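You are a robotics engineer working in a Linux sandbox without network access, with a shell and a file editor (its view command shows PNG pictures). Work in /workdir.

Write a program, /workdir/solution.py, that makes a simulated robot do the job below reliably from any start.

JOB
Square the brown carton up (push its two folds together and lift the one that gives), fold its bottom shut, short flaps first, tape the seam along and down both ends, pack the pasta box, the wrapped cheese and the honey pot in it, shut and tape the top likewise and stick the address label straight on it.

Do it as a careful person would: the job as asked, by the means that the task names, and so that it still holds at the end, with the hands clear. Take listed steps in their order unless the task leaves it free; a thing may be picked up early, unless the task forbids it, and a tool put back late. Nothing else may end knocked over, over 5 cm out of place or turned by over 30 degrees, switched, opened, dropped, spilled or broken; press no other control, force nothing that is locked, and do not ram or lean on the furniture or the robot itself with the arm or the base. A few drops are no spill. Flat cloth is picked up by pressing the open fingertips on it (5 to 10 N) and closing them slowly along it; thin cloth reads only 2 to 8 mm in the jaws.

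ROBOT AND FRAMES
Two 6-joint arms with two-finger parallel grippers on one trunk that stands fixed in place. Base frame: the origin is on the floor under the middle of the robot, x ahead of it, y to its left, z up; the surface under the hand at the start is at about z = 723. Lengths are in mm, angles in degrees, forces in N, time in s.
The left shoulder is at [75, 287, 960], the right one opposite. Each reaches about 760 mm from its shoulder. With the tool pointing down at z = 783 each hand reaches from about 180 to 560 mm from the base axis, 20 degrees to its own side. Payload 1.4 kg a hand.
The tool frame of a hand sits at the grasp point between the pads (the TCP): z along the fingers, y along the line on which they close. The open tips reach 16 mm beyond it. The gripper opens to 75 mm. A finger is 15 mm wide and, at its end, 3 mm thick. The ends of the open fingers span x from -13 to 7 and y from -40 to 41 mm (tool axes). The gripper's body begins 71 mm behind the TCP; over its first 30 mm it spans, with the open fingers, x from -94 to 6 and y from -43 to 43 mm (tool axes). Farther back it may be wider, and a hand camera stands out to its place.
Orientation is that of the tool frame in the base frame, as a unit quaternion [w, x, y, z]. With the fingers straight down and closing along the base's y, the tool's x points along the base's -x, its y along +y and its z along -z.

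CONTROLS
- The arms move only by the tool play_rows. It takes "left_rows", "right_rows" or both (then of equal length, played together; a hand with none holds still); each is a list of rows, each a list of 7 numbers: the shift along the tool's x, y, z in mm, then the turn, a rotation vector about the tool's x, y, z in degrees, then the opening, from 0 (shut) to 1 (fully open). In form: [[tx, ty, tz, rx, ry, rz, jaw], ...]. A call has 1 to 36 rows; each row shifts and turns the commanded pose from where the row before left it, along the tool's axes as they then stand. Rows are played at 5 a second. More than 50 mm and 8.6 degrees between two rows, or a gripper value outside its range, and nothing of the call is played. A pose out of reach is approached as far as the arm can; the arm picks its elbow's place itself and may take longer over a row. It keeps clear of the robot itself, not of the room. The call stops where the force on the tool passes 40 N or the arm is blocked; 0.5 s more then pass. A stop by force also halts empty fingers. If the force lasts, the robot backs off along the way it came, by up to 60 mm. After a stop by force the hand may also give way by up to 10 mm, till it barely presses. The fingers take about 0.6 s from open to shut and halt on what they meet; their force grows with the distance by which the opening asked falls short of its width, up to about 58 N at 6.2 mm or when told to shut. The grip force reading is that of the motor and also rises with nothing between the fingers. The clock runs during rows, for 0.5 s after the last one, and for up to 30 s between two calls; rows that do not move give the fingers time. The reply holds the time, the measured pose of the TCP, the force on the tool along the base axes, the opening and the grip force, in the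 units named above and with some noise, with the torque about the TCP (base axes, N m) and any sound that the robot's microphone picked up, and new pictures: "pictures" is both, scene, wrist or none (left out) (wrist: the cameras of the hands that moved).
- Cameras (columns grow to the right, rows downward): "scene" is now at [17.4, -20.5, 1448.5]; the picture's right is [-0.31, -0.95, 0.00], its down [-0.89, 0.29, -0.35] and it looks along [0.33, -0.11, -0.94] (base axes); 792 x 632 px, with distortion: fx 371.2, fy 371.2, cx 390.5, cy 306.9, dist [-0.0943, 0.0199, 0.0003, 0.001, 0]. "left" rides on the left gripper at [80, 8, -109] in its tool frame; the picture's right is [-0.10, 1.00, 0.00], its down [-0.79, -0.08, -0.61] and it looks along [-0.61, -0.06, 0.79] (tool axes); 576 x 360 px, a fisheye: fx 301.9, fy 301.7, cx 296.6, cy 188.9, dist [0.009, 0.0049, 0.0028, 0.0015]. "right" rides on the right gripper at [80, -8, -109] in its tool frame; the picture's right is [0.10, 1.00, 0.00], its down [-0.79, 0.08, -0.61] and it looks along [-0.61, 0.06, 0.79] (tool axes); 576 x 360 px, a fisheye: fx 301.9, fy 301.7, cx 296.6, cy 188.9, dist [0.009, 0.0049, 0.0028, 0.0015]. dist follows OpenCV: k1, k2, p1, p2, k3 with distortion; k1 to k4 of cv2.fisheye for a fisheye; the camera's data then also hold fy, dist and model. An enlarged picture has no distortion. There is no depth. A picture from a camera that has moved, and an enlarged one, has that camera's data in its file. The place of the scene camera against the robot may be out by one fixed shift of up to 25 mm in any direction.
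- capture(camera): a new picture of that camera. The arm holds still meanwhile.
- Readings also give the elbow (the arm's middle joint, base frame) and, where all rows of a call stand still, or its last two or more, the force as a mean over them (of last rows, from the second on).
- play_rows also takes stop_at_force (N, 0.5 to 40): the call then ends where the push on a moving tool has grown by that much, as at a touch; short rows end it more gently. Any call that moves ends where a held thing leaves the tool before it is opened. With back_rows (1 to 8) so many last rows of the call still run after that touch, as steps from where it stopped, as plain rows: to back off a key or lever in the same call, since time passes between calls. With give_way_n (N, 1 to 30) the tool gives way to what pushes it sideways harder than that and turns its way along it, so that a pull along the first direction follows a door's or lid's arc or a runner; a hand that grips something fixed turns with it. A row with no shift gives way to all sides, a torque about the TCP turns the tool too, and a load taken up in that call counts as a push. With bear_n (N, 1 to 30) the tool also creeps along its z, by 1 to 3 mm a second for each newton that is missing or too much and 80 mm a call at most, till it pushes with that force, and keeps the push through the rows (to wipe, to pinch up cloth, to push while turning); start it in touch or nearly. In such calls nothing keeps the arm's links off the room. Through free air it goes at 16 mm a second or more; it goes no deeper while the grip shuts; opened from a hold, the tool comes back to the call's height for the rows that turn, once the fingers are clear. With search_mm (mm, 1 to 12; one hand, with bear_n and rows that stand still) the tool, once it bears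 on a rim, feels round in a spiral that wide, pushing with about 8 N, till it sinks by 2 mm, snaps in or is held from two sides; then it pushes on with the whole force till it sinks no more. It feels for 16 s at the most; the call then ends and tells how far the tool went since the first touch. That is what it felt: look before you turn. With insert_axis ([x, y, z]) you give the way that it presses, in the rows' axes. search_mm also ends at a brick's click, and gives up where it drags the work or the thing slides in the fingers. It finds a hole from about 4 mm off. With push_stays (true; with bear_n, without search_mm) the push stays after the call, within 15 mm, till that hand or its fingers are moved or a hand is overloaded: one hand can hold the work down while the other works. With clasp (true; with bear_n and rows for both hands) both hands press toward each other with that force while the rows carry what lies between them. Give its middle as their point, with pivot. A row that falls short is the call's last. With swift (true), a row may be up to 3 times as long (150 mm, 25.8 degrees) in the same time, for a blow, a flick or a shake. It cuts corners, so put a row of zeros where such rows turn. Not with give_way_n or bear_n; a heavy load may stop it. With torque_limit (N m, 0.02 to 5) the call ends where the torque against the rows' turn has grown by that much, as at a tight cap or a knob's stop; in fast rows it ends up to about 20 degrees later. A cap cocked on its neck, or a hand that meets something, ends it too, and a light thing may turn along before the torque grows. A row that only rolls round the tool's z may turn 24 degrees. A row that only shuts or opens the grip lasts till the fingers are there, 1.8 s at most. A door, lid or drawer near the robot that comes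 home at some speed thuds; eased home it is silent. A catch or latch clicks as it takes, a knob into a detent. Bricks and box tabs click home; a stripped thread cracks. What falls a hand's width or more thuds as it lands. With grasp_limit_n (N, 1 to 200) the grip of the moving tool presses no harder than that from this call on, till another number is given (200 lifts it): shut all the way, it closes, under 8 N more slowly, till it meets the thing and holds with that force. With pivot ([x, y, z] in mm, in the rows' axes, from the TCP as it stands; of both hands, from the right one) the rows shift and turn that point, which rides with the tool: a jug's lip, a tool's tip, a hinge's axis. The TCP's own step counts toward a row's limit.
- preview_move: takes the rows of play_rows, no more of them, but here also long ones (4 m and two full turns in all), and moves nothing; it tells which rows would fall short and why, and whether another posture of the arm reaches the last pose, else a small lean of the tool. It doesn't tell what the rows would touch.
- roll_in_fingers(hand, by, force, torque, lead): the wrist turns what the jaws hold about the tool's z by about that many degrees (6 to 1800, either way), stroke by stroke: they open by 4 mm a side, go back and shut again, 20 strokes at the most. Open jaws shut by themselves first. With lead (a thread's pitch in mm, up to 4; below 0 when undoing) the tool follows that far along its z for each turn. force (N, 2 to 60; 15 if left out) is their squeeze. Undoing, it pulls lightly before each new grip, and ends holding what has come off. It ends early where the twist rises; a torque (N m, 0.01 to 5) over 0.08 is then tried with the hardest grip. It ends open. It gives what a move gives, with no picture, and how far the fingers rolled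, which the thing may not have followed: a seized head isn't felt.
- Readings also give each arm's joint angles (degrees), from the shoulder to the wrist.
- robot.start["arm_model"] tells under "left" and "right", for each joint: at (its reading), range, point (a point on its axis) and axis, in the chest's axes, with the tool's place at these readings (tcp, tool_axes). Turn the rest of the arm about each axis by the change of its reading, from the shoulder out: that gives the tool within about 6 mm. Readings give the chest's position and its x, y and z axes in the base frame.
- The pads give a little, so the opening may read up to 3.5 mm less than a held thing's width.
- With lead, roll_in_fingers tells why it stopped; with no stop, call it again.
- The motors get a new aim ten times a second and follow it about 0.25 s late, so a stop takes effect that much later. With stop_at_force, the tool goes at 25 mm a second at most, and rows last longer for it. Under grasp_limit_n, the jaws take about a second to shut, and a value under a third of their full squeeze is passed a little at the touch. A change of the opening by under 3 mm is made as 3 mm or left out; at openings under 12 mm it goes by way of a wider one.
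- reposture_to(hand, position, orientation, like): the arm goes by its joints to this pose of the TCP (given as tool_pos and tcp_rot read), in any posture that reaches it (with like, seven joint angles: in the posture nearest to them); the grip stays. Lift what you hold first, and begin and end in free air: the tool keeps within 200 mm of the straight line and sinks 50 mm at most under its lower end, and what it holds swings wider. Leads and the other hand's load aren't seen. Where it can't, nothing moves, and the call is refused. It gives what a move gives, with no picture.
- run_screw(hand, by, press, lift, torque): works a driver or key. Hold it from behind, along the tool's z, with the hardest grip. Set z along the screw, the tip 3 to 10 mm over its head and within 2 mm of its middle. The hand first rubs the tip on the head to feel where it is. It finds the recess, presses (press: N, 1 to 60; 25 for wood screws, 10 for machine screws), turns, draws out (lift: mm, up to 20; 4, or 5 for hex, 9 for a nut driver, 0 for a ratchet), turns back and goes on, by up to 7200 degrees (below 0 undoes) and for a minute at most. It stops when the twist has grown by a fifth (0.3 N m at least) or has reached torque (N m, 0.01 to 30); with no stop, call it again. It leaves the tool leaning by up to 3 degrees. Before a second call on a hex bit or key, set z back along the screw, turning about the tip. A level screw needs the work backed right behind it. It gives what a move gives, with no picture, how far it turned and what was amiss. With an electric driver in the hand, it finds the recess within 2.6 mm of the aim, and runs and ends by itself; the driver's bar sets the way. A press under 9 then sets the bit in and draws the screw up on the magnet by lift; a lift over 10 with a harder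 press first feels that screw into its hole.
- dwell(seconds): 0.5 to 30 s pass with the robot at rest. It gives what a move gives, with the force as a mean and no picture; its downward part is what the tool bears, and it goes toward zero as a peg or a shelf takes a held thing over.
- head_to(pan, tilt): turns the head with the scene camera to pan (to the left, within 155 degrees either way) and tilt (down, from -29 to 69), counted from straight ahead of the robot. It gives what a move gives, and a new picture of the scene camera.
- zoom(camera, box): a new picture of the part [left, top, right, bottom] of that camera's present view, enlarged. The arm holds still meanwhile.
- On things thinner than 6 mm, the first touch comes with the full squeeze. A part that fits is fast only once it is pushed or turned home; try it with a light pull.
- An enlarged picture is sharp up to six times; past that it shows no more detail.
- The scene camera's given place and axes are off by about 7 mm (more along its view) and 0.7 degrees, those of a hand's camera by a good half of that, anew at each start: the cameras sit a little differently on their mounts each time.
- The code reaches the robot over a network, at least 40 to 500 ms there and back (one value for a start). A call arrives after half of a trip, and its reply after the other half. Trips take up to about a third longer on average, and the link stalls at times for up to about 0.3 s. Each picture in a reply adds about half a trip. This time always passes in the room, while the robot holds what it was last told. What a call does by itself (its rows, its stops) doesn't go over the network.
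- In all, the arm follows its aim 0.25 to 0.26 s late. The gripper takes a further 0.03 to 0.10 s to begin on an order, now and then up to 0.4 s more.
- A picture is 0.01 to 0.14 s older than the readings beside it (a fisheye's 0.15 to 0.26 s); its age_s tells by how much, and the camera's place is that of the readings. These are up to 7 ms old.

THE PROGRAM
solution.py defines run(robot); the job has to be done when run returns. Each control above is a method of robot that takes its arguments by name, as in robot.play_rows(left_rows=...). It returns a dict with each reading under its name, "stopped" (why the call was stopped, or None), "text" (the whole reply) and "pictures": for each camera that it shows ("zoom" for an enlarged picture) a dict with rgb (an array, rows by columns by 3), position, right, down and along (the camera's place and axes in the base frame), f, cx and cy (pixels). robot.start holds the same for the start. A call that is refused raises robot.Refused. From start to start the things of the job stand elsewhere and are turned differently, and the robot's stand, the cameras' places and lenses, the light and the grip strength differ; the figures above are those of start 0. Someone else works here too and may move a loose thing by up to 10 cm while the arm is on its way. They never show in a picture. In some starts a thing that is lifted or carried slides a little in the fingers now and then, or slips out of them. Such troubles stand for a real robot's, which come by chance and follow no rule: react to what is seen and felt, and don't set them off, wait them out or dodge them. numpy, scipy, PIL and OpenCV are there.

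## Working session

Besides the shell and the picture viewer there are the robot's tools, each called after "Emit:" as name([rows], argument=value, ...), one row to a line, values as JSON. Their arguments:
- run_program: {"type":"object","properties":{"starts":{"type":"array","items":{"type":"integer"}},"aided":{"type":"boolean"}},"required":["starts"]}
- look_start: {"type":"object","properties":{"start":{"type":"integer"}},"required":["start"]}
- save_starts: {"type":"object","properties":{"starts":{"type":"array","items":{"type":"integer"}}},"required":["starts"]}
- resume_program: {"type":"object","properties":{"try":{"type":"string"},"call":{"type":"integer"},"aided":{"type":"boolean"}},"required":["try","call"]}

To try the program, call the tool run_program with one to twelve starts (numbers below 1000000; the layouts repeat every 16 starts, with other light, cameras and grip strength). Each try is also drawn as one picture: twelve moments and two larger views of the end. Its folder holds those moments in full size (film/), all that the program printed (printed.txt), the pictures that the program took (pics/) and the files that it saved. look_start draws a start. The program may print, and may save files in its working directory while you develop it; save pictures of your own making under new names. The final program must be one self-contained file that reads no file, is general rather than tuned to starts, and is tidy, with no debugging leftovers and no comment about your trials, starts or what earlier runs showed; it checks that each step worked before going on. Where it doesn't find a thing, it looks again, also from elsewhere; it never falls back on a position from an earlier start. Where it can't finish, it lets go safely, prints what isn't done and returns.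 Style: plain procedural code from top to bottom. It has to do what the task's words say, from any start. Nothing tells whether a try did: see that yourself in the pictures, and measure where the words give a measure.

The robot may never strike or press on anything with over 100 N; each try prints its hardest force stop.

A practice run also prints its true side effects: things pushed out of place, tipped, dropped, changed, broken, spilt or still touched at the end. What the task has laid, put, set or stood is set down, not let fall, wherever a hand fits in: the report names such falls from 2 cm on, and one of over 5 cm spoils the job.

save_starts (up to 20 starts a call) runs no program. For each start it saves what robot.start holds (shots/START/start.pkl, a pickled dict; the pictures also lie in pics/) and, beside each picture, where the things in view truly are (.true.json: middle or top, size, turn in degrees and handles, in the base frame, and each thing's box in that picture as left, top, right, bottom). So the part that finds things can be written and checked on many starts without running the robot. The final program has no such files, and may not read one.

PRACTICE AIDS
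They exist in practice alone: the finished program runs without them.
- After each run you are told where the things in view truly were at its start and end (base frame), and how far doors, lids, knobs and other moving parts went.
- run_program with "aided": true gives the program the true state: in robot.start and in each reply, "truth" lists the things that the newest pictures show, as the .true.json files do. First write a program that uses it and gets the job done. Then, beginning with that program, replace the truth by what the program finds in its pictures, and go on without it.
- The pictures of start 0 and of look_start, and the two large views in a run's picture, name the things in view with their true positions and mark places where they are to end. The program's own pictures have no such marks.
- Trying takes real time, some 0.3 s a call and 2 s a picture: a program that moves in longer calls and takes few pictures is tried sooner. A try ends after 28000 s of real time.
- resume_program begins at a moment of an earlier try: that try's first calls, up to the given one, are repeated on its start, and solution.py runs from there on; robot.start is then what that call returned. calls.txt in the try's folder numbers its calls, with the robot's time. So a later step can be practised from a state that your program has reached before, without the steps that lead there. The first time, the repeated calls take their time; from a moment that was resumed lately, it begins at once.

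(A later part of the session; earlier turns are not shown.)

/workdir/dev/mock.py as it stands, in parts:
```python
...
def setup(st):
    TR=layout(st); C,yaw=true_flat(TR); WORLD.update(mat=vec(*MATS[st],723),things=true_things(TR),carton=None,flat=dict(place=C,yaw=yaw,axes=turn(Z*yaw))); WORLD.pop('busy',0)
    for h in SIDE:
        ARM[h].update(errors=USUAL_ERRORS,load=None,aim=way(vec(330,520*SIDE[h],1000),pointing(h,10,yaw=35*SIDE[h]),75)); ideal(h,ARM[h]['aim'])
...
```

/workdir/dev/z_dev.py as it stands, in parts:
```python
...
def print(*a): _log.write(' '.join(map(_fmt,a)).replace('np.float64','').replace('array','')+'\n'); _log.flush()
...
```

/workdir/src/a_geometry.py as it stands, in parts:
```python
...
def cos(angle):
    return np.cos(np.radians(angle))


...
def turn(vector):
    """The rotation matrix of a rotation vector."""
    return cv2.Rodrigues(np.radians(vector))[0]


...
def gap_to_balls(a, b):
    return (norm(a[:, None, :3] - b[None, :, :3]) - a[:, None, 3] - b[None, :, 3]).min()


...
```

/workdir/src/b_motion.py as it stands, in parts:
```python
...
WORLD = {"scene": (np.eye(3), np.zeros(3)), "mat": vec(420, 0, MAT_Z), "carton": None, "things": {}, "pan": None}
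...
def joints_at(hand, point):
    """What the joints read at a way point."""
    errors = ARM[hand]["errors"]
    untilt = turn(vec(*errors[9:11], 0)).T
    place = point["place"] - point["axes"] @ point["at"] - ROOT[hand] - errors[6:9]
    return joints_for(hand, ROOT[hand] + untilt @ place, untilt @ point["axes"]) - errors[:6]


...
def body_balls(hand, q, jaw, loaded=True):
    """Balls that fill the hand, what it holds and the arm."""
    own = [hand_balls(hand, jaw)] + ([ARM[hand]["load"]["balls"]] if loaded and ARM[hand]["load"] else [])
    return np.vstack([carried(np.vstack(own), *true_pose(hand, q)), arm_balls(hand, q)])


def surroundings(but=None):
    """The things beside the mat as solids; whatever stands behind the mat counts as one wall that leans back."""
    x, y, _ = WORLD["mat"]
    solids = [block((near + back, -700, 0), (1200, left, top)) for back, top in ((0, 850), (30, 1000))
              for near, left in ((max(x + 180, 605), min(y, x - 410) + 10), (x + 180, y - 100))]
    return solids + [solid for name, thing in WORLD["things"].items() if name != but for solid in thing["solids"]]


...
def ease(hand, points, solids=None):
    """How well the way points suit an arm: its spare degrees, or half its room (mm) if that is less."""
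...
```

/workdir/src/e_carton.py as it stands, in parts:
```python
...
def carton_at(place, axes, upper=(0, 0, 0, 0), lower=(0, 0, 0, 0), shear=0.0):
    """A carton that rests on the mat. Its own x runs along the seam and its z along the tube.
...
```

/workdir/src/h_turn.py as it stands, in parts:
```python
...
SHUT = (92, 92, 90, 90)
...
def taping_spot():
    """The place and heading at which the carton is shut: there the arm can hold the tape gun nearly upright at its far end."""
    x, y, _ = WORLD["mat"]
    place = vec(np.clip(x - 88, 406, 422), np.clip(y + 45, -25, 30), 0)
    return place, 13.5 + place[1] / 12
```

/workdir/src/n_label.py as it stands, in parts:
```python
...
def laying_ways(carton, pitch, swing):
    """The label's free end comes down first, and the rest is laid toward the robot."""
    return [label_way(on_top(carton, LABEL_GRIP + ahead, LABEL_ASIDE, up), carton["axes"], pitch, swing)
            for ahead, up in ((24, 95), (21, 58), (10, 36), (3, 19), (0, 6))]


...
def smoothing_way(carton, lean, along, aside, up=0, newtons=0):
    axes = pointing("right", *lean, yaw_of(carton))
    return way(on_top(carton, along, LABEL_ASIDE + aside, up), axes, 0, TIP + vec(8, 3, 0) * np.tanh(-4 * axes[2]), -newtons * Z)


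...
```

```bash
cd /workdir && cat dev/new.py dev/n18.py dev/ed.py dev/m.py; cut -c1-220 runs/092*/log.txt
```

```text
"offline: loads the new sources"
import glob,json,pickle,sys,time,os
for _f in sorted(glob.glob('/workdir/src/[a-y]_*.py')): exec(compile(open(_f).read(),_f,'exec'))
np.set_printoptions(precision=1,suppress=True,linewidth=220)
def raw(f):
    c=json.load(open(f[:-4]+'.json')); c['rgb']=cv2.imread(f)[:,:,::-1].copy(); return c
def blank():
    for h in SIDE: ARM[h].update(errors=np.zeros(17),trim=np.zeros(6),load=None)
    WORLD['scene']=(np.eye(3),np.zeros(3))
def set_reading(**poses):
    r=LINK['reading']=LINK['reading'] or {}
    for h,(p,R,g) in poses.items():
        x,y,z,w=Rotation.from_matrix(R).as_quat(); r.update({h+'_tool_pos':list(p),h+'_tcp_rot':[w,x,y,z],h+'_finger_gap':g})
def parked(): set_reading(**{h:(vec(330,520*s,1010),pointing(h,10,yaw=35*s),75) for h,s in SIDE.items()})
def rgb_of(pic): return (255*(np.clip(np.exp(pic['light'])-12,0,255)/255)**0.7).astype(np.uint8)
def overlay(pic,pts,solids=(),size=400,pad=30,mark=True):
    seen=in_view(pic,pts,solids); uv=project(pic,pts); ok=uv[seen] if seen.sum()>3 else uv; lo,hi=ok.min(0)-pad,ok.max(0)+pad; c=(lo+hi)/2; s=size/(hi-lo).max()
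    im=cv2.warpAffine(rgb_of(pic),np.array([[s,0,size/2-s*c[0]],[0,s,size/2-s*c[1]]]),(size,size),flags=cv2.INTER_AREA)
    for u,v in (uv[seen]-c)*s+size/2:
        if mark: cv2.circle(im,(int(u*8),int(v*8)),8,(255,255,0),-1,cv2.LINE_AA,3)
    return im
def sheet(ims,cols=4,labels=None):
    for i,l in enumerate(labels or []): cv2.putText(ims[i],str(l),(3,13),0,0.45,(0,255,255))
    ims=list(ims)+[ims[0]*0]*(-len(ims)%cols)
    cv2.imwrite('/workdir/pics/m.png',np.vstack([np.hstack(ims[i:i+cols]) for i in range(0,len(ims),cols)])[:,:,::-1])
MATS={0:(360,-115),1:(410,-65),2:(510,35),3:(510,85),4:(410,-65),5:(410,-15),6:(410,-15),7:(410,-15),8:(510,35),9:(510,85),10:(460,-15),11:(410,85),12:(510,-15),13:(460,-15),14:(410,-15),15:(410,35)}
def layout(st): return pickle.load(open(f'/workdir/runs/06{4+st//8}_start{st}/D.pkl','rb'))['truth']
def true_flat(TR):
    g=lambda k:vec(*TR[k]['pivot']); yaw=heading(g('back top flap')+g('back bottom flap')-g('left top flap')-g('left bottom flap'))+90; v=turn(Z*yaw)@Y
    C=((g('back top flap')+g('back bottom flap'))/2+vec(*TR['back wall']['centre']))/2+v*80; D=((g('left top flap')+g('left bottom flap'))/2+vec(*TR['left wall']['centre']))/2-v*120
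    return vec(*((C+D)/2)[:2],MAT_Z),yaw
blank()
NAMES={'pasta box':'pasta box','wrapped cheese':'wrapped cheese','honey pot':'honey pot','tape gun':'red tape gun','label':'address label'}
def true_things(TR):
    o={}
    for n,t in NAMES.items():
        e=TR[t]; P=vec(*(e['handles'][0] if 'gun' in n else e['centre'])[:2],720); yaw=e['yaw']+(90 if n=='label' else 0); A=turn(Z*yaw)
        o[n]=dict(place=P,axes=A,yaw=yaw,solids=placed(n,P,A)[2],share=0.8,colour=0.8,count=99)
    return o
exec(open('/workdir/dev/mock.py').read())
for st in range(16):
    setup(st); p,yaw=taping_spot(); p=p+turn(Z*yaw)@X*(515-p[0])/cos(yaw); c=WORLD['carton']=carton_at(p,turn(Z*yaw),SHUT,SHUT); L=WORLD['things']['label']
    for n in ('pasta box','wrapped cheese','honey pot'): del WORLD['things'][n]
    S=surroundings(but='label')+list(boards(c).values())+[block((0,-700,0),(1200,900,720))]; o=[]
    for spin in (-90,90):
      for pitch in (80,70,60):
        best=(-99,0)
        for dy in (0,-15,15,-30,30):
            A=pointing('left',pitch,0,spin,L['yaw']+dy); w=way(L['place']+L['axes']@vec(-42,0,75),A,16); e=ease('left',[w,drawn_back(w,45),drawn_back(w,30,70)],S)
            w=way(on_top(c,-42,40,8),pointing('left',pitch,0,spin,yaw+dy),0); f=ease('left',[w,drawn_back(w,0,70),shifted(w,-50*c['axes'][:,0])],surroundings())
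            if min(e,f)>min(best[0],8)+.01 and best[0]<8: best=(min(e,f),dy,round(e),round(f))
        o.append('%d/%d:%s'%(spin,pitch,best[1:]))
    print(st,L['place'][:2].round(),round(wrapped(L['yaw'])),*o)
def sub(p,a,b):
    p='/workdir/src/'+p if not p.startswith('/') else p; s=open(p).read(); assert s.count(a)>=1,(p,a[:60]); open(p,'w').write(s.replace(a,b))
def between(p,a,b,new):
    p='/workdir/src/'+p if not p.startswith('/') else p; s=open(p).read(); i=s.index(a); j=s.index(b,i) if b else len(s); open(p,'w').write(s[:i]+new+s[j:])
#!/usr/bin/env python3
"m.py try pattern [cols] [width]: montage into /workdir/pics/m.png"
import sys,glob,os
from PIL import Image,ImageDraw
d=sorted(glob.glob(f'/workdir/runs/{sys.argv[1]}'))+sorted(glob.glob(f'/workdir/runs/{sys.argv[1]}*')); d=d[0]
fs=[f for p in sys.argv[2].split(',') for f in sorted(glob.glob(d+'/'+p))]
cols=int(sys.argv[3]) if len(sys.argv)>3 else 3; w=int(sys.argv[4]) if len(sys.argv)>4 else 500
if not fs: Image.new('RGB',(20,20)).save('/workdir/pics/m.png'); print('none'); sys.exit()
ims=[Image.open(f).convert('RGB') for f in fs]; ims=[i.resize((w,int(i.height*w/i.width)),Image.LANCZOS) for i in ims]
g=float(os.environ.get('G',0.75)); ims=[i.point(lambda v:int(255*(v/255)**g)) for i in ims]
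rows=[ims[i:i+cols] for i in range(0,len(ims),cols)]; H=sum(max(i.height for i in r) for r in rows)
o=Image.new('RGB',(cols*w,H)); y=0; k=0
for r in rows:
    for j,i in enumerate(r):
        o.paste(i,(j*w,y)); ImageDraw.Draw(o).text((j*w+3,y+3),os.path.basename(fs[k])[:-4],fill=(255,255,0)); k+=1
    y+=max(i.height for i in r)
o.save('/workdir/pics/m.png'); print(len(fs),o.size)
  saw label 1 [667. 311.] -6 err [ 3. -2.] -1 0.62 0.83 105
  open #605 (('true', ([224., 212.,  20.]), 68, 0), [794.0, 796.0]) gap 29.9 [1. 1. 3.] [3. 1. 1.] [-1.  1. -2.]
  shut #608 (('true', ([225., 212.,  26.]), 67, 0), [795.0, 808.0]) gap 0.5 [3. 1. 8.] [3. 2. 1.] [-1.  0. -0.]
  track 0.39 65 [-3.3 -1.9  0. ] -2.3 | [514.  43. 776.] 16 [511.  45. 776.] yaw 17
  lay #619 (('true', ([ 2., 36., 62.]), -89, 3), [827.0, 846.0]) gap 0.5 [ 0. -1.  4.] [3. 2. 1.] [ 0.  0. -1.]
  lean (32, 30, 0) -3.1
  press #625 (('true', ([ 2., 37., 60.]), -90, 1), [827.0, 842.0]) gap 0.5 [-1.  0. -0.] [-7.  0.  9.] [ 9. -6. 21.]
  wipe #628 (('true', ([ 1., 36., 58.]), -89, 1), [827.0, 838.0]) gap 3.1 [-7.  3. -3.] [24.  3. 20.] [14. -2. 17.]
  opened #631 (('true', ([ 1., 36., 58.]), -89, 4), [827.0, 838.0]) gap 9.1 [-7.  3. -0.] [23.  4. 21.] [14. -2. 19.]
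  out #634 (('true', ([ 0., 36., 52.]), -89, 0), [827.0, 828.0]) gap 9.6 [-0.  6.  1.] [-14.  -5.  -3.] [ 1. -1. 15.]
  left #638 (('true', ([ 0., 36., 52.]), -89, 0), [827.0, 828.0]) gap 10.1 [-4.  1. -3.] [-13.  -3.  -4.] [-1. -3. 12.]
  done #643 (('true', ([ 0., 36., 52.]), -89, 0), [828.0, 828.0]) gap 10.1 [-2. -1. -2.] [ 6.  1. -2.] [ 0.  1. -3.]
MARK stick_label 646 t 1353
END
```

```bash
cd /workdir && cat dev/mock.py; cat > dev/n19.py <<'E'
exec(open('/workdir/dev/mock.py').read())
for st in (0,3,5,12):
    setup(st); p,yaw=taping_spot(); p=p+turn(Z*yaw)@X*(515-p[0])/cos(yaw); c=WORLD['carton']=carton_at(p,turn(Z*yaw),SHUT,SHUT)
    for n in ('pasta box','wrapped cheese','honey pot'): del WORLD['things'][n]
    for sw in (0,12,-12):
        lw=laying_ways(c,68,sw)[-1]; L=body_balls('left',joints_at('left',lw),10); o=[]
        for spin in (0,-45,-90,45,90,135,-135,180):
            best=(-99,)
            for roll in (20,30,40,50):
                for pitch in (0,10,20,30,40):
                    ws=[smoothing_way(c,(pitch,roll,spin),a,0,u,7) for a in (46,20) for u in (0,40)]
                    e=ease('right',ws,surroundings()); g=min(gap_to_balls(body_balls('right',joints_at('right',w),0),L) for w in ws)
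                    if min(e*3,g)>best[0]: best=(min(e*3,g),pitch,roll,round(e),round(g))
            o.append('%d:%s'%(spin,best[1:]))
        print(st,sw,*o)
E
python3 dev/n19.py
```

```text
"dry run: no physics; reports the least ease / room of each step"
exec(open('/workdir/dev/new.py').read())
if 'v' in sys.argv:
    _choose=choose
    def choose(c,w,enough=7):
        r=_choose(c,w,enough); print('    ',sys._getframe(1).f_code.co_name,str(r[0]).replace('np.float64',''),round(r[1])); return r
WORST={}; STEP=['']
def ideal(h,w):
    set_reading(**{h:(*chain(h,joints_at(h,w))[:2],max(w['jaw'],3))})
def note(k,v,info):
    if v<WORST.get((STEP[0],k),(99,))[0]: WORST[STEP[0],k]=(v,info)
def play(paths,rest=0,**o):
    who=sys._getframe(2).f_code.co_name if sys._getframe(1).f_code.co_name=='move' else sys._getframe(1).f_code.co_name
    n=len(next(iter(paths.values())))
    for k in list(range(0,n,2))+[n-1]:
        for h,p in paths.items(): ideal(h,p[k]); ARM[h]['aim']=p[k]
        B={h:body_balls(h,read_joints(h),read_gap(h)) for h in SIDE}
        note('arms',gap_to_balls(*B.values()),who)
        for h,p in paths.items():
            note('spare',spare(h,led_joints(h,p[k])),who+h[0]+(' %s %s'%(p[k]['place'].round(),led_joints(h,p[k]).round()) if 'd' in sys.argv else '')); S=surroundings(but=WORLD.get('busy')); g=gap_to_solids(B[h],S); note('room',g,who+h[0]+(' %s %s'%(min(S,key=lambda s:gap_to_solids(B[h],[s]))[0].round(),min(B[h],key=lambda b:gap_to_solids(b[None],S)).round()) if 'd' in sys.argv and g<5 else ''))
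def call(name,**k): return {'text':'','stopped':None}
def has_moved(c): return False
def look_at_carton(guess=None,**k):
    WORLD['carton']=dict(guess or WORLD['carton'],share=.6); park(); c=WORLD['carton']; P=carton_edges(c,[])[0]
    note('box',gap_to_solids(np.column_stack([P,0*P[:,0]]),surroundings()),''); return c
def find_thing(name): park(); return WORLD['things'][name]
def setup(st):
    TR=layout(st); C,yaw=true_flat(TR); WORLD.update(mat=vec(*MATS[st],723),things=true_things(TR),carton=None,flat=dict(place=C,yaw=yaw,axes=turn(Z*yaw))); WORLD.pop('busy',0)
    for h in SIDE:
        ARM[h].update(errors=USUAL_ERRORS,load=None,aim=way(vec(330,520*SIDE[h],1000),pointing(h,10,yaw=35*SIDE[h]),75)); ideal(h,ARM[h]['aim'])
def dry(st,prep,steps):
    setup(st); WORST.clear(); prep(); o=[]
    for s in steps:
        STEP[0]=s.__name__
        try: s()
        except Trouble as e: o.append('FAIL %s %s'%(s.__name__,e)); break
    lim={'spare':4,'room':8,'arms':12,'box':5}
    print(st,*o,*['%s:%s %.0f %s;'%(k[0][:9],k[1],v,i) for k,(v,i) in WORST.items() if v<lim[k[1]]])
0 0 0:(20, 40, 10, -16) -45:(20, 50, 17, 22) -90:(20, 30, 23, 32) 45:(20, 20, 9, 25) 90:(10, 30, 8, 43) 135:(0, 50, -33, 27) -135:(10, 40, 6, 16) 180:(30, 50, -15, -17)
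0 12 0:(40, 30, 34, -22) -45:(20, 50, 17, 1) -90:(20, 30, 23, 28) 45:(20, 20, 9, 30) 90:(10, 30, 8, 38) 135:(0, 50, -33, 10) -135:(10, 30, 12, 16) 180:(30, 50, -15, -36)
0 -12 0:(20, 40, 10, -4) -45:(20, 50, 17, 44) -90:(20, 50, 19, 38) 45:(20, 30, 18, 24) 90:(10, 30, 8, 43) 135:(0, 50, -33, 46) -135:(10, 30, 12, 18) 180:(40, 50, -10, -25)
3 0 0:(30, 50, 33, -19) -45:(30, 50, 35, -1) -90:(20, 50, 26, 32) 45:(20, 40, 9, 21) 90:(20, 20, 4, 33) 135:() -135:(10, 40, 4, 16) 180:(30, 50, -14, -17)
3 12 0:(40, 30, 37, -22) -45:(20, 50, -1, 1) -90:(20, 40, 9, 23) 45:(20, 40, 9, 20) 90:(20, 20, 4, 23) 135:() -135:(10, 40, 4, 13) 180:(30, 50, -14, -35)
3 -12 0:(30, 30, 7, -19) -45:(30, 40, 24, 21) -90:(20, 50, 26, 38) 45:(20, 40, 9, 23) 90:(20, 20, 4, 36) 135:() -135:(10, 50, 17, 20) 180:(40, 50, -10, -25)
5 0 0:(30, 50, 7, -19) -45:(30, 50, 26, -1) -90:(20, 50, 14, 32) 45:(20, 40, 5, 21) 90:(20, 30, 1, 33) 135:() -135:(20, 20, 1, 7) 180:(30, 50, -14, -17)
5 12 0:(40, 30, 23, -22) -45:(30, 50, 26, -18) -90:(20, 50, 14, 21) 45:(30, 20, 15, 16) 90:(20, 30, 1, 22) 135:() -135:(20, 30, 9, 5) 180:(30, 50, -14, -36)
5 -12 0:(30, 30, 3, -19) -45:(30, 40, 22, 21) -90:(20, 50, 14, 38) 45:(20, 40, 5, 23) 90:(20, 30, 1, 37) 135:() -135:(20, 50, 6, 5) 180:(40, 50, -9, -25)
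12 0 0:(30, 50, 33, -19) -45:(30, 50, 35, -1) -90:(20, 50, 26, 32) 45:(20, 40, 9, 21) 90:(20, 20, 4, 33) 135:() -135:(10, 40, 4, 16) 180:(30, 50, -14, -17)
12 12 0:(40, 30, 37, -22) -45:(20, 50, -1, 1) -90:(20, 40, 9, 23) 45:(20, 40, 9, 20) 90:(20, 20, 4, 23) 135:() -135:(10, 40, 4, 13) 180:(30, 50, -14, -35)
12 -12 0:(30, 30, 7, -19) -45:(30, 40, 24, 21) -90:(20, 50, 26, 38) 45:(20, 40, 9, 23) 90:(20, 20, 4, 36) 135:() -135:(10, 50, 17, 20) 180:(40, 50, -10, -25)
```

```bash
cd /workdir && ls runs/092*/ runs/092*/pics runs/092*/film | head -70; python3 dev/m.py 092 "s*.jpg" 5 300
```

```text
runs/092_start12/:
calls.txt
film
film.png
log.txt
mark_stick_label.pkl
pics
printed.txt
s606_open.jpg
s609_shut.jpg
s620_lay.jpg
s626_press.jpg
s629_wipe.jpg
s632_opened.jpg
s635_out.jpg
s639_left.jpg
s640_end.jpg
s644_done.jpg
s645_end.jpg
solution.py

runs/092_start12/film:
00_1265s.png
01_1281s.png
02_1288s.png
03_1310s.png
04_1323s.png
05_1326s.png
06_1328s.png
07_1331s.png
08_1341s.png
09_1352s.png
10_1356s.png
11_1356s.png

runs/092_start12/pics:
659_zoom.json
659_zoom.png
660_zoom.json
660_zoom.png
664_scene.json
664_scene.png
665_zoom.json
665_zoom.png
667_scene.json
667_scene.png
668_zoom.json
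668_zoom.png
671_zoom.json
671_zoom.png
678_scene.json
678_scene.png
679_zoom.json
679_zoom.png
684_scene.json
684_scene.png
685_zoom.json
685_zoom.png
687_scene.json
687_scene.png
688_zoom.json
688_zoom.png
690_scene.json
690_scene.png
691_zoom.json
691_zoom.png
693_scene.json
693_scene.png
694_zoom.json
694_zoom.png
11 (1500, 717)
```

View /workdir/pics/m.png

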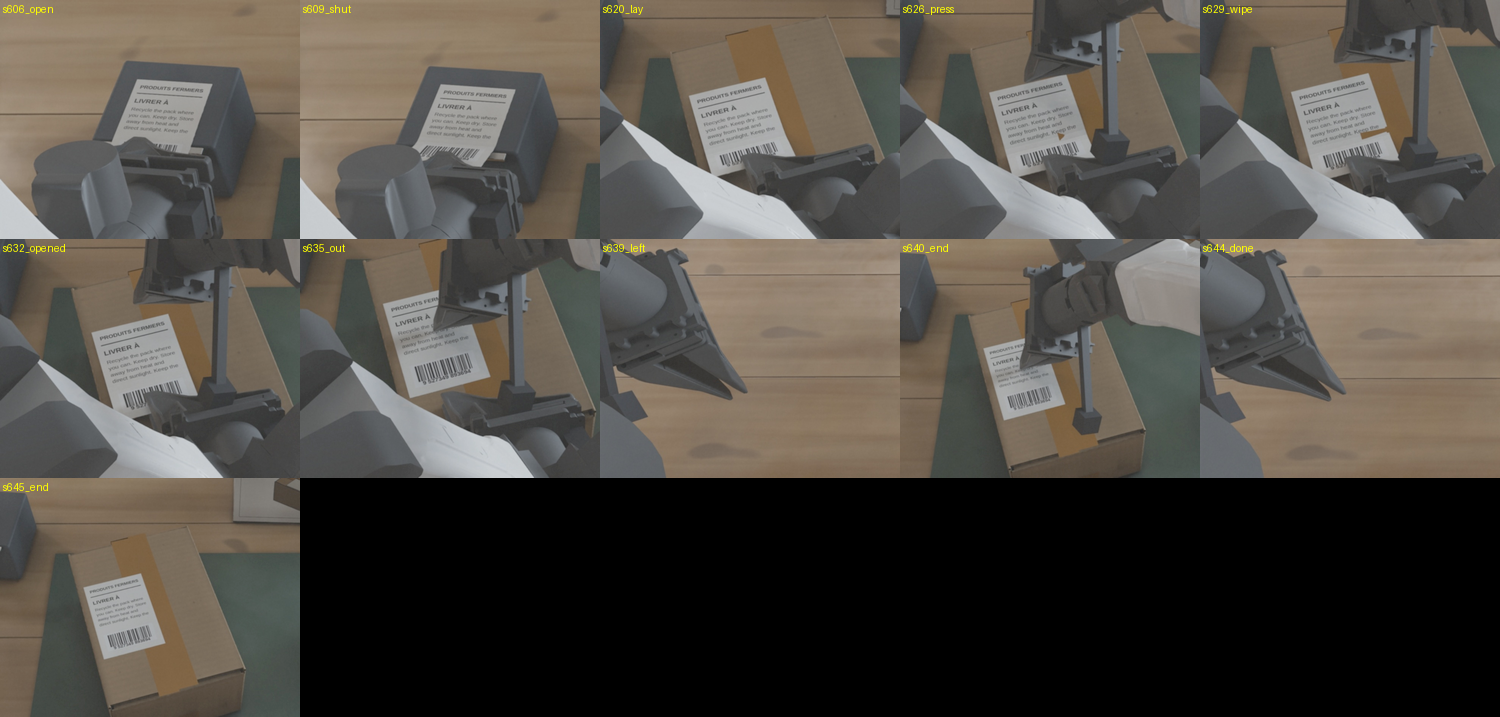

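```bash
cd /workdir && ls runs/092*/pics | tail -4; python3 - <<'E'
import cv2,numpy as np,glob
f=sorted(glob.glob('/workdir/runs/092_start12/pics/*zoom.png'))[-1]; im=cv2.imread(f); print(f,im.shape)
im=(255*(im/255)**0.6).astype(np.uint8); cv2.imwrite('/workdir/pics/m.png',im)
E
ls runs/088_start12/*.pkl runs/085_start5/*.pkl runs/084_start5/*.pkl runs/086_start12/*.pkl | xargs -n1 basename | tr '\n' ' '; cat dev/x3.py
```

```text
704_zoom.json
704_zoom.png
706_scene.json
706_scene.png
/workdir/runs/092_start12/pics/704_zoom.png (632, 792, 3)
d165_carton.pkl d236_carton.pkl mark_tape_bottom.pkl d259_carton.pkl d273_carton.pkl d285_carton.pkl mark_ends.pkl mark_turn_over.pkl d183_carton.pkl d284_carton.pkl d303_carton.pkl d319_carton.pkl d331_carton.pkl d358_carton.pkl d392_carton.pkl mark_tape_bottom.pkl mark_turn_over.pkl d496_carton.pkl d598_carton.pkl mark_tape_top.pkl def ends():
    c=WORLD['carton']; park()
    save('near',scene_picture(on_top(c,-122,0,-20),70))
    P=on_top(c,124,0,-25)
    # left camera from beyond the far end
    best=None
    for d in (150,120):
      for az in (30,45,60):
        for el in (20,35,50):
          for sp in range(-180,180,30):
            v=turn(Z*(yaw_of(c)+az))@vec(cos(el),0,sin(el))
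            for tilt in (0,25):
              cam=turn(Z*0); A=frame(-v,Z)@turn(Z*sp)@turn(Y*(38-tilt))
              w=way(P+v*d,A,0,vec(80,8,-109)); e=ease('left',[w],obstacles())
              if e>4 and (best is None or (cos(az)*cos(el),e)>best[0]): best=((cos(az)*cos(el),e),w)
    print('  view',best and best[0])
    if best: travel('left',best[1],rest=1); save('far',hand_picture('left')); park()
def leaflet():
    save('leaf',scene_picture(vec(790,-180,780),110))
```

View /workdir/pics/m.png

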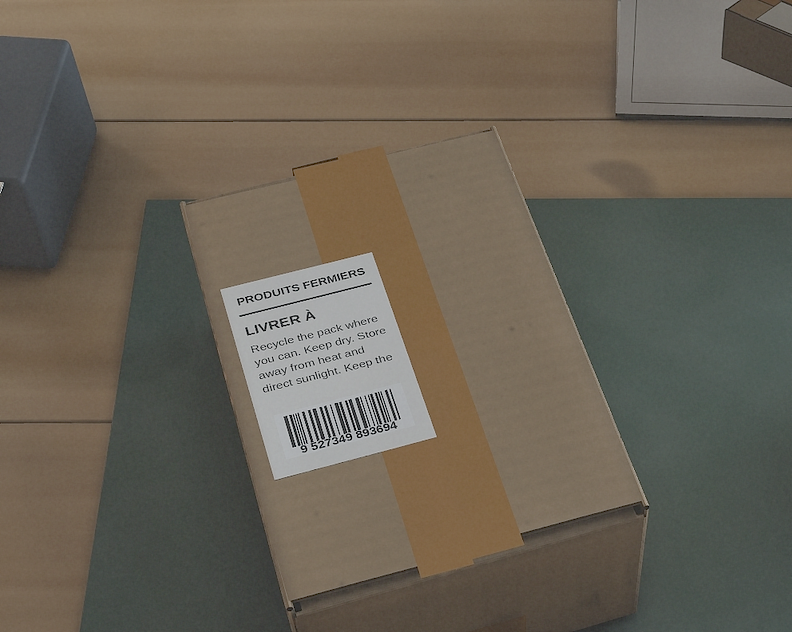

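```bash
cd /workdir && cut -c1-175 runs/088_start12/log.txt | tail -42; ls runs | tail -12
```

```text
  carton #496 [426.  22. 776.] yaw 17 sh -0 [88. 96. 57. 51.] 0.78 0.78 | [426.  22. 776.] yaw 18 wall 89 B 90 90 90 90 T 98 88 53 52
  hold #501 [-3.  0. -7.] [-0. -3. 18.] 52.0 | [426.  22. 776.] yaw 18 wall 89 B 90 90 90 90 T 98 90 90 90
  track 0.76 55 [-0.9  0.7  0. ] 0.6 | [425.  23. 776.] 18 [426.  22. 776.] yaw 18
  inhand 0.3 0.55 21.8 ('true', ([ 29.3,   0.1, -18.2]), ([-81.7,  15.2,  45.2]))
  wall #513 11 -42.0 18 read [122.   4. -44.] true [134.  -1. -46.] rip 11 1 | [426.  22. 776.] yaw 18 89 B 90 90 90 90 T 98 90 90 90
  wall #515 11 -32.5 18 read [121.   4. -32.] true [135.  -1. -34.] rip 12 1 | [426.  22. 776.] yaw 18 89 B 90 90 90 90 T 98 90 90 90
  wall #517 11 -23.0 18 read [122.   4. -21.] true [135.  -1. -23.] rip 12 1 | [426.  22. 776.] yaw 18 89 B 90 90 90 90 T 98 90 90 90
  wall #519 11 -13.5 20 read [117.   5. -19.] true [135.  -0. -21.] rip 13 1 | [426.  22. 776.] yaw 18 89 B 90 90 90 90 T 98 90 90 90
  wall #521 11 -4.0 20 read [118.   5.  -6.] true [133.   2.  -8.] rip 13 1 | [426.  22. 776.] yaw 18 89 B 90 90 90 90 T 98 90 90 90
  edge #523 14 read [103.   5.  17.] true [103.   3.  13.] rip 14 1 | [426.  22. 776.] yaw 18 89 B 90 90 90 90 T 98 90 90 90
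  roll #526 78 18 read [90. -0. 11.] true [93. -2. 10.] rip 16 1 | [426.  22. 776.] yaw 18 89 B 90 90 90 90 T 98 90 90 90
  roll #528 55 18 read [64.  0. 10.] true [67. -2. 10.] rip 17 1 | [426.  22. 776.] yaw 18 89 B 90 90 90 90 T 98 90 90 90
  roll #532 30 18 read [38. -1. 10.] true [41. -3. 11.] rip 18 1 | [426.  22. 776.] yaw 18 89 B 90 90 90 90 T 98 90 90 90
  roll #538 0 18 read [98. -1. 11.] true [30. -0. 10.] rip 20 1 | [491.  42. 776.] yaw 18 89 B 90 90 90 90 T 98 90 90 90
  pushed [3. 0. 2.] [-11.   4.  -1.]
  track 0.42 166 [-2.7 -2.6  0. ] 1.8 | [515.  48. 776.] 19 [514.  48. 776.] yaw 18
  roll #543 -25 44 read [-34.   2.   7.] true [-29.   0.  11.] rip 22 1 | [513.  48. 776.] yaw 18 89 B 90 90 90 90 T 98 90 90 90
  roll #545 -60 52 read [-71.   1.   7.] true [-67.  -3.   9.] rip 23 1 | [513.  48. 776.] yaw 18 89 B 90 90 90 90 T 98 90 90 90
  roll #547 -74 55 read [-87.   0.   6.] true [-82.  -3.  10.] rip 24 1 | [513.  48. 776.] yaw 18 89 B 90 90 90 90 T 98 90 90 90
  hold top [-5.  1. -6.] [-5.  4. 25.]
  inhand 0.5 0.53 21.8 ('true', ([ 33. ,   3.1, -23.3]), ([-81.2,  18.3,  45.9]))
  track 0.40 124 [ 6.9 -1.7  0. ] -1.2 | [522.  47. 776.] 18 [514.  48. 776.] yaw 18
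  roll #555 -80 55 read [-95.   1.   6.] true [-86.  -5.   9.] rip 24 1 | [514.  48. 776.] yaw 18 89 B 90 90 90 90 T 98 90 90 90
  roll #557 -86 55 read [-98.  -1.   6.] true [-90.  -6.  10.] rip 24 1 | [514.  48. 776.] yaw 18 89 B 90 90 90 90 T 98 90 90 90
  roll #559 -92 55 read [-103.   -1.    6.] true [-93.  -7.  10.] rip 24 1 | [514.  48. 776.] yaw 18 89 B 90 90 90 90 T 98 90 90 90
  roll #561 -98 55 read [-108.   -2.    6.] true [-97.  -7.  10.] rip 24 1 | [514.  48. 776.] yaw 18 89 B 90 90 90 90 T 98 90 90 90
  corner #563 -105 read [-115.    1.    7.] true [-107.   -6.   10.] rip 25 1 | [514.  48. 776.] yaw 18 89 B 90 90 90 90 T 98 90 90 90
  corner #565 -110 read [-119.    0.    8.] true [-111.   -7.   10.] rip 25 1 | [514.  48. 776.] yaw 18 89 B 90 90 90 90 T 98 90 90 90
  corner #567 -115 read [-124.    0.    8.] true [-115.   -6.   10.] rip 25 1 | [514.  48. 776.] yaw 18 89 B 90 90 90 90 T 98 90 90 90
  corner #569 -120 read [-130.   -0.    7.] true [-121.   -8.   10.] rip 25 1 | [514.  48. 776.] yaw 18 89 B 90 90 90 90 T 98 90 90 90
  corner #571 -125 read [-150.   -2.  -14.] true [-143.  -10.  -14.] rip 25 1 | [514.  48. 776.] yaw 18 89 B 90 90 90 90 T 98 90 90 90
  wall #574 -20 read [-133.   -1.   -7.] true [-137.   -1.  -15.] rip 26 1 | [514.  48. 776.] yaw 18 89 B 90 90 90 90 T 98 90 90 90
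  wall #576 -32 read [-133.    1.  -16.] true [-137.    0.  -26.] rip 27 1 | [514.  48. 776.] yaw 18 89 B 90 90 90 90 T 98 90 90 90
  wall #578 -44 read [-133.    1.  -25.] true [-136.    0.  -34.] rip 27 1 | [514.  48. 776.] yaw 18 89 B 90 90 90 90 T 98 90 90 90
  wall #580 -54 read [-132.    1.  -34.] true [-136.    0.  -43.] rip 28 1 | [514.  48. 776.] yaw 18 89 B 90 90 90 90 T 98 90 90 90
  cut #582 44 read [-124.    4.  -36.] true [-136.    2.  -48.] rip 28 1 | [514.  48. 776.] yaw 18 89 B 90 90 90 90 T 98 90 90 90
  TEXT 583 heard: snap
  cut #584 38 read [-125.    5.  -38.] true [-139.    3.  -49.] rip 28 2 | [514.  48. 776.] yaw 18 89 B 90 90 90 90 T 98 90 90 90
  gun down [ 1. -0. -1.] [ 0. -0.  6.]
  carton #598 [517.  45. 776.] yaw 18 sh -2 [92. 92. 90. 90.] 0.39 0.39 | [514.  48. 776.] yaw 18 wall 89 B 90 90 90 90 T 98 90 90 90
MARK tape_top 599 t 1268
END
081_start12
082_start12
083_start12
084_start5
085_start5
086_start12
087_start12
088_start12
089_start12
090_start12
091_start12
092_start12
```

```bash
cd /workdir && grep -E "corner|wall|cut|roll" runs/084_start5/log.txt | cut -c1-150 | tail -19; grep -E "corner|wall|cut|roll" runs/086_start12/log.txt | cut -c1-150 | tail -16
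```

```text
  hold #169 [-3.  1. -7.] 43.9 | [400.  21. 854.] yaw 21 wall 88 B 99 100 90 90 T 0 -0 -1 6
  wall #178 11 -42.0 22 read [122.   5. -46.] true [137.   1. -45.] rip 0 0 | [400.  22. 854.] yaw 21 88 B 99 100 90 90 T 0 -0 -1 6
  wall #180 11 -32.5 22 read [119.   4. -37.] true [137.  -0. -37.] rip 0 0 | [400.  20. 855.] yaw 21 88 B 99 100 90 90 T 0 -0 -2 6
  wall #182 11 -23.0 24 read [118.   4. -33.] true [135.   0. -35.] rip 0 0 | [399.  20. 856.] yaw 21 88 B 99 100 90 90 T 0 -0 -2 6
  wall #184 11 -13.5 24 read [118.   5. -18.] true [134.  -1. -16.] rip 1 0 | [400.  22. 854.] yaw 21 88 B 99 100 90 90 T 0 -0 -1 6
  wall #186 11 -4.0 24 read [118.   5.  -8.] true [136.  -1.  -7.] rip 1 0 | [400.  22. 854.] yaw 21 88 B 99 100 90 90 T 0 -0 -1 6
  roll #191 78 18 read [87.  3.  9.] true [84.  2. 10.] rip 3 0 | [400.  20. 854.] yaw 21 88 B 99 100 90 91 T 0 -0 -2 7
  roll #193 55 18 read [60.  4.  8.] true [58.  5. 11.] rip 4 0 | [400.  20. 854.] yaw 21 88 B 99 100 90 91 T 0 -0 -2 7
  roll #197 10 26 read [164.  -1.  21.] true [45.  4.  1.] rip 5 0 | [518.  57. 879.] yaw 24 88 B 99 100 90 90 T 1 -0 -2 6
  roll #203 -25 44 read [-26.   1.   6.] true [-24.   1.  10.] rip 7 0 | [504.  56. 854.] yaw 23 88 B 99 100 90 90 T 1 -0 -2 5
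  roll #205 -65 50 read [-66.  -1.   5.] true [-63.  -3.  10.] rip 8 0 | [504.  56. 854.] yaw 23 88 B 99 100 90 90 T 1 -0 -2 5
  roll #207 -108 55 read [-108.   -1.    4.] true [-104.   -4.   10.] rip 9 0 | [504.  56. 854.] yaw 23 88 B 99 100 90 90 T 1 -0 -2 5
  corner #211 -128 read [-162.   -9.  -35.] true [-165.   -5.  -34.] rip 9 0 | [507.  50. 854.] yaw 23 88 B 99 100 90 90 T 1 -0 -8 5
  wall #214 -20 read [-127.   -6.  -13.] true [-137.    2.  -19.] rip 10 0 | [507.  50. 854.] yaw 24 88 B 99 100 90 90 T 1 -0 -8 5
  wall #216 -32 read [-127.   -7.  -22.] true [-137.    2.  -28.] rip 11 0 | [507.  50. 854.] yaw 24 88 B 99 100 90 90 T 1 -0 -8 5
  wall #218 -44 read [-127.   -6.  -35.] true [-137.    2.  -40.] rip 11 0 | [507.  50. 854.] yaw 24 88 B 99 100 90 90 T 1 -0 -8 5
  wall #220 -54 read [-127.   -6.  -45.] true [-136.    2.  -50.] rip 12 0 | [507.  50. 854.] yaw 24 88 B 99 100 90 90 T 1 -0 -8 5
  cut #222 44 read [-118.   -2.  -39.] true [-137.    6.  -50.] rip 12 1 | [507.  50. 854.] yaw 24 88 B 99 100 90 90 T 1 -0 -8 5
  carton #236 [502.  55. 854.] yaw 24 sh 4 [92. 92. 96. 59.] 0.64 0.64 | [502.  60. 854.] yaw 24 wall 88 B 99 100 90 90 T 1 -0 -0 5
  air #296 [14. -2. -2.] [4. 8. 7.] | [410.  23. 904.] yaw -24 wall 89 B 98 100 91 91 T -0 0 0 1
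  down #298 [ 9. -7. -0.] [6. 5. 8.] | [513.  21. 850.] yaw 63 wall 89 B 98 100 91 91 T 1 0 0 1
  carton #303 [514.  15. 849.] yaw 1 sh 1 [92. 92. 90. 90.] 0.61 0.61 | [513.  19. 846.] yaw -90 wall 89 B 97 100 91 91 T 1 0 0 1
  pinch #311 3.1 [3. 2. 4.] | [528.  14. 856.] yaw 0 wall 89 B 97 100 91 91 T 1 -0 0 1
  carried #314 3.1 [1. 1. 1.] | [432.  26. 795.] yaw 18 wall 89 B 97 99 91 91 T 1 -6 0 1
  carton #319 [425.  21. 776.] yaw 17 sh -1 [-2. -0. -1. -1.] 0.87 0.87 | [425.  22. 776.] yaw 18 wall 89 B 96 99 91 91 T 1 -1 0 1
  spread #326 [ 0. -5. -3.] [-8.  7. -0.] | [426.  24. 776.] yaw 17 wall 89 B 96 99 91 91 T 1 -1 -50 -49
  carton #331 [426.  23. 776.] yaw 17 sh -1 [ -2.  -0. -27. -30.] 0.88 0.88 | [426.  24. 776.] yaw 17 wall 89 B 96 98 91 91 T 1 -1 -28 -28
  grip #342 51.2 [-0.  0.  0.] 13.2 | [426.  24. 776.] yaw 17 wall 89 B 96 98 91 91 T 1 -1 -28 -28
  low #354 [-3.  1. -2.] [-8.  5.  2.] 51.2 ('true', ([ 22., -25., -10.]), 0, 11) | [426.  24. 776.] yaw 17 wall 89 B 95 90 90 90 T 1 -1 -28 -28
  carton #358 [426.  23. 776.] yaw 17 sh -1 [ -2.  -0. -27. -31.] 0.87 0.87 | [426.  24. 776.] yaw 17 wall 89 B 95 90 90 90 T 1 -1 -28 -28
  pushed #364 [ 1. -4.  1.] ('true', ([ 20., -54., -16.]), 0, 3) | [426.  23. 776.] yaw 17 wall 89 B 95 90 90 90 T 1 -1 -28 -28
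  grip #378 49.9 [-0.  0. -2.] 5.7 | [426.  23. 776.] yaw 17 wall 89 B 95 90 90 90 T 1 -1 -28 -28
  low #388 [-0.  1. -1.] [-8.  4.  2.] 49.9 ('true', ([  0.,  21., -24.]), 0, 1) | [426.  23. 776.] yaw 17 wall 89 B 90 90 90 90 T 1 -1 -28 -28
  carton #392 [427.  22. 776.] yaw 16 sh -1 [ -2.  -1. -27. -30.] 0.85 0.85 | [426.  23. 776.] yaw 17 wall 89 B 90 90 90 90 T -1 -1 -28 -28
  fail #418 | [426.  23. 776.] yaw 17 wall 89 B 90 90 90 90 T -1 -1 -28 -28
```

```bash
cd /workdir && python3 - <<'E'
import cv2,numpy as np,glob
ims=[]
for r in ('088_start12','089_start12','091_start12','092_start12'):
    fs=sorted(glob.glob(f'/workdir/runs/{r}/pics/*zoom.png')); print(r,fs[-1][-14:],len(fs))
f=sorted(glob.glob('/workdir/runs/088_start12/pics/*zoom.png'))[-1]; a=cv2.imread(f)
b=cv2.imread('/workdir/runs/092_start12/pics/665_zoom.png')
fs=sorted(glob.glob('/workdir/runs/092_start12/pics/*zoom.png')); b=cv2.imread(fs[-2])
a=cv2.resize(a[300:560,280:600],None,fx=2.4,fy=2.4,interpolation=cv2.INTER_CUBIC); b=cv2.resize(b[372:632,330:650],None,fx=2.4,fy=2.4,interpolation=cv2.INTER_CUBIC)
im=np.hstack([a,b]); im=(255*np.clip(im/255*1.4,0,1)**0.7).astype(np.uint8); cv2.imwrite('/workdir/pics/m.png',im)
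E
```

```text
088_start12 s/651_zoom.png 7
089_start12 s/665_zoom.png 2
091_start12 s/694_zoom.png 11
092_start12 s/704_zoom.png 14
```

View /workdir/pics/m.png

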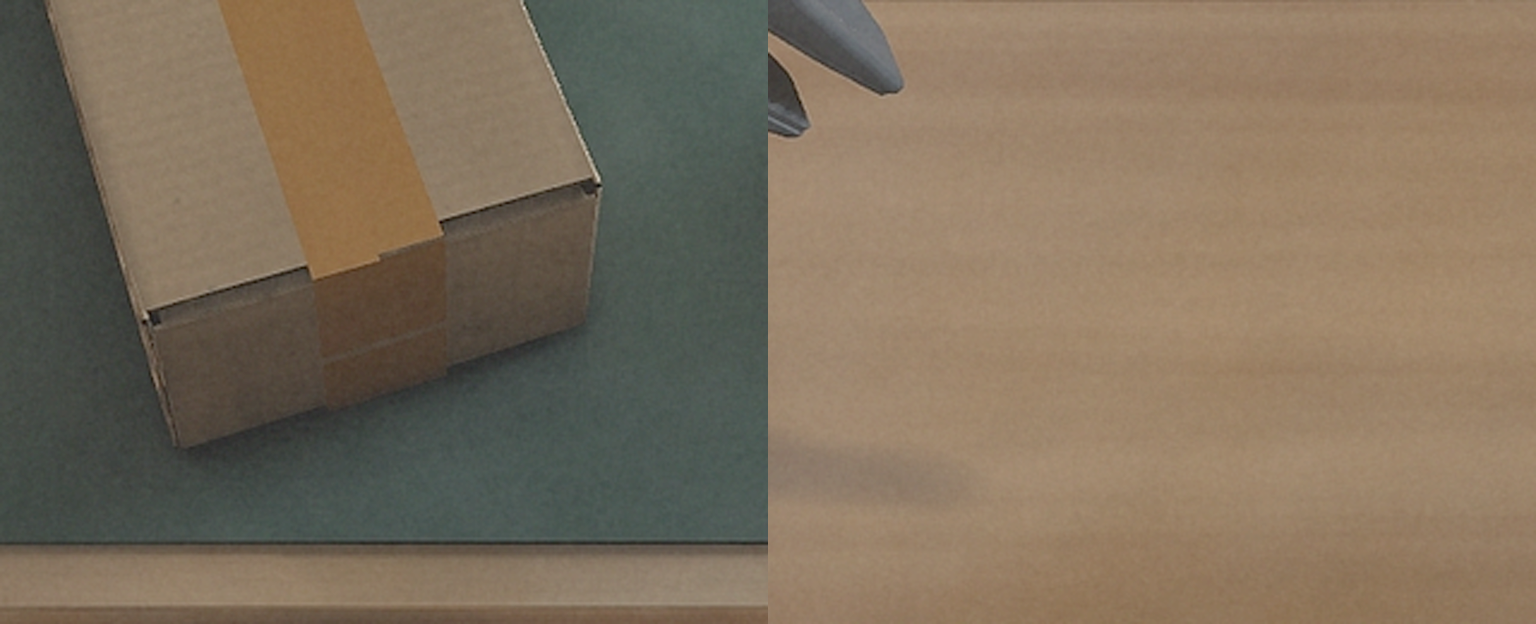

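```bash
cd /workdir && python3 - <<'E'
import cv2,numpy as np,glob
ims=[]
for f in ['/workdir/runs/092_start12/film/00_1265s.png',sorted(glob.glob('/workdir/runs/088_start12/film/*'))[-1],'/workdir/runs/092_start12/film/01_1281s.png','/workdir/runs/092_start12/film/11_1356s.png']:
    a=cv2.imread(f); print(f,a.shape); ims.append(cv2.resize(a,(640,510)))
im=np.vstack([np.hstack(ims[:2]),np.hstack(ims[2:])]); im=(255*np.clip(im/255*1.3,0,1)**0.7).astype(np.uint8); cv2.imwrite('/workdir/pics/m.png',im)
E
grep -n "snap" runs/092_start12/calls.txt runs/088_start12/calls.txt | cut -c1-200 | head; head -3 runs/092_start12/calls.txt | cut -c1-200
```

```text
/workdir/runs/092_start12/film/00_1265s.png (400, 640, 3)
/workdir/runs/088_start12/film/11_1271s.png (400, 640, 3)
/workdir/runs/092_start12/film/01_1281s.png (400, 640, 3)
/workdir/runs/092_start12/film/11_1356s.png (400, 640, 3)
1 3.0 s play_rows
2 7.4 s play_rows
3 8.5 s head_to
```

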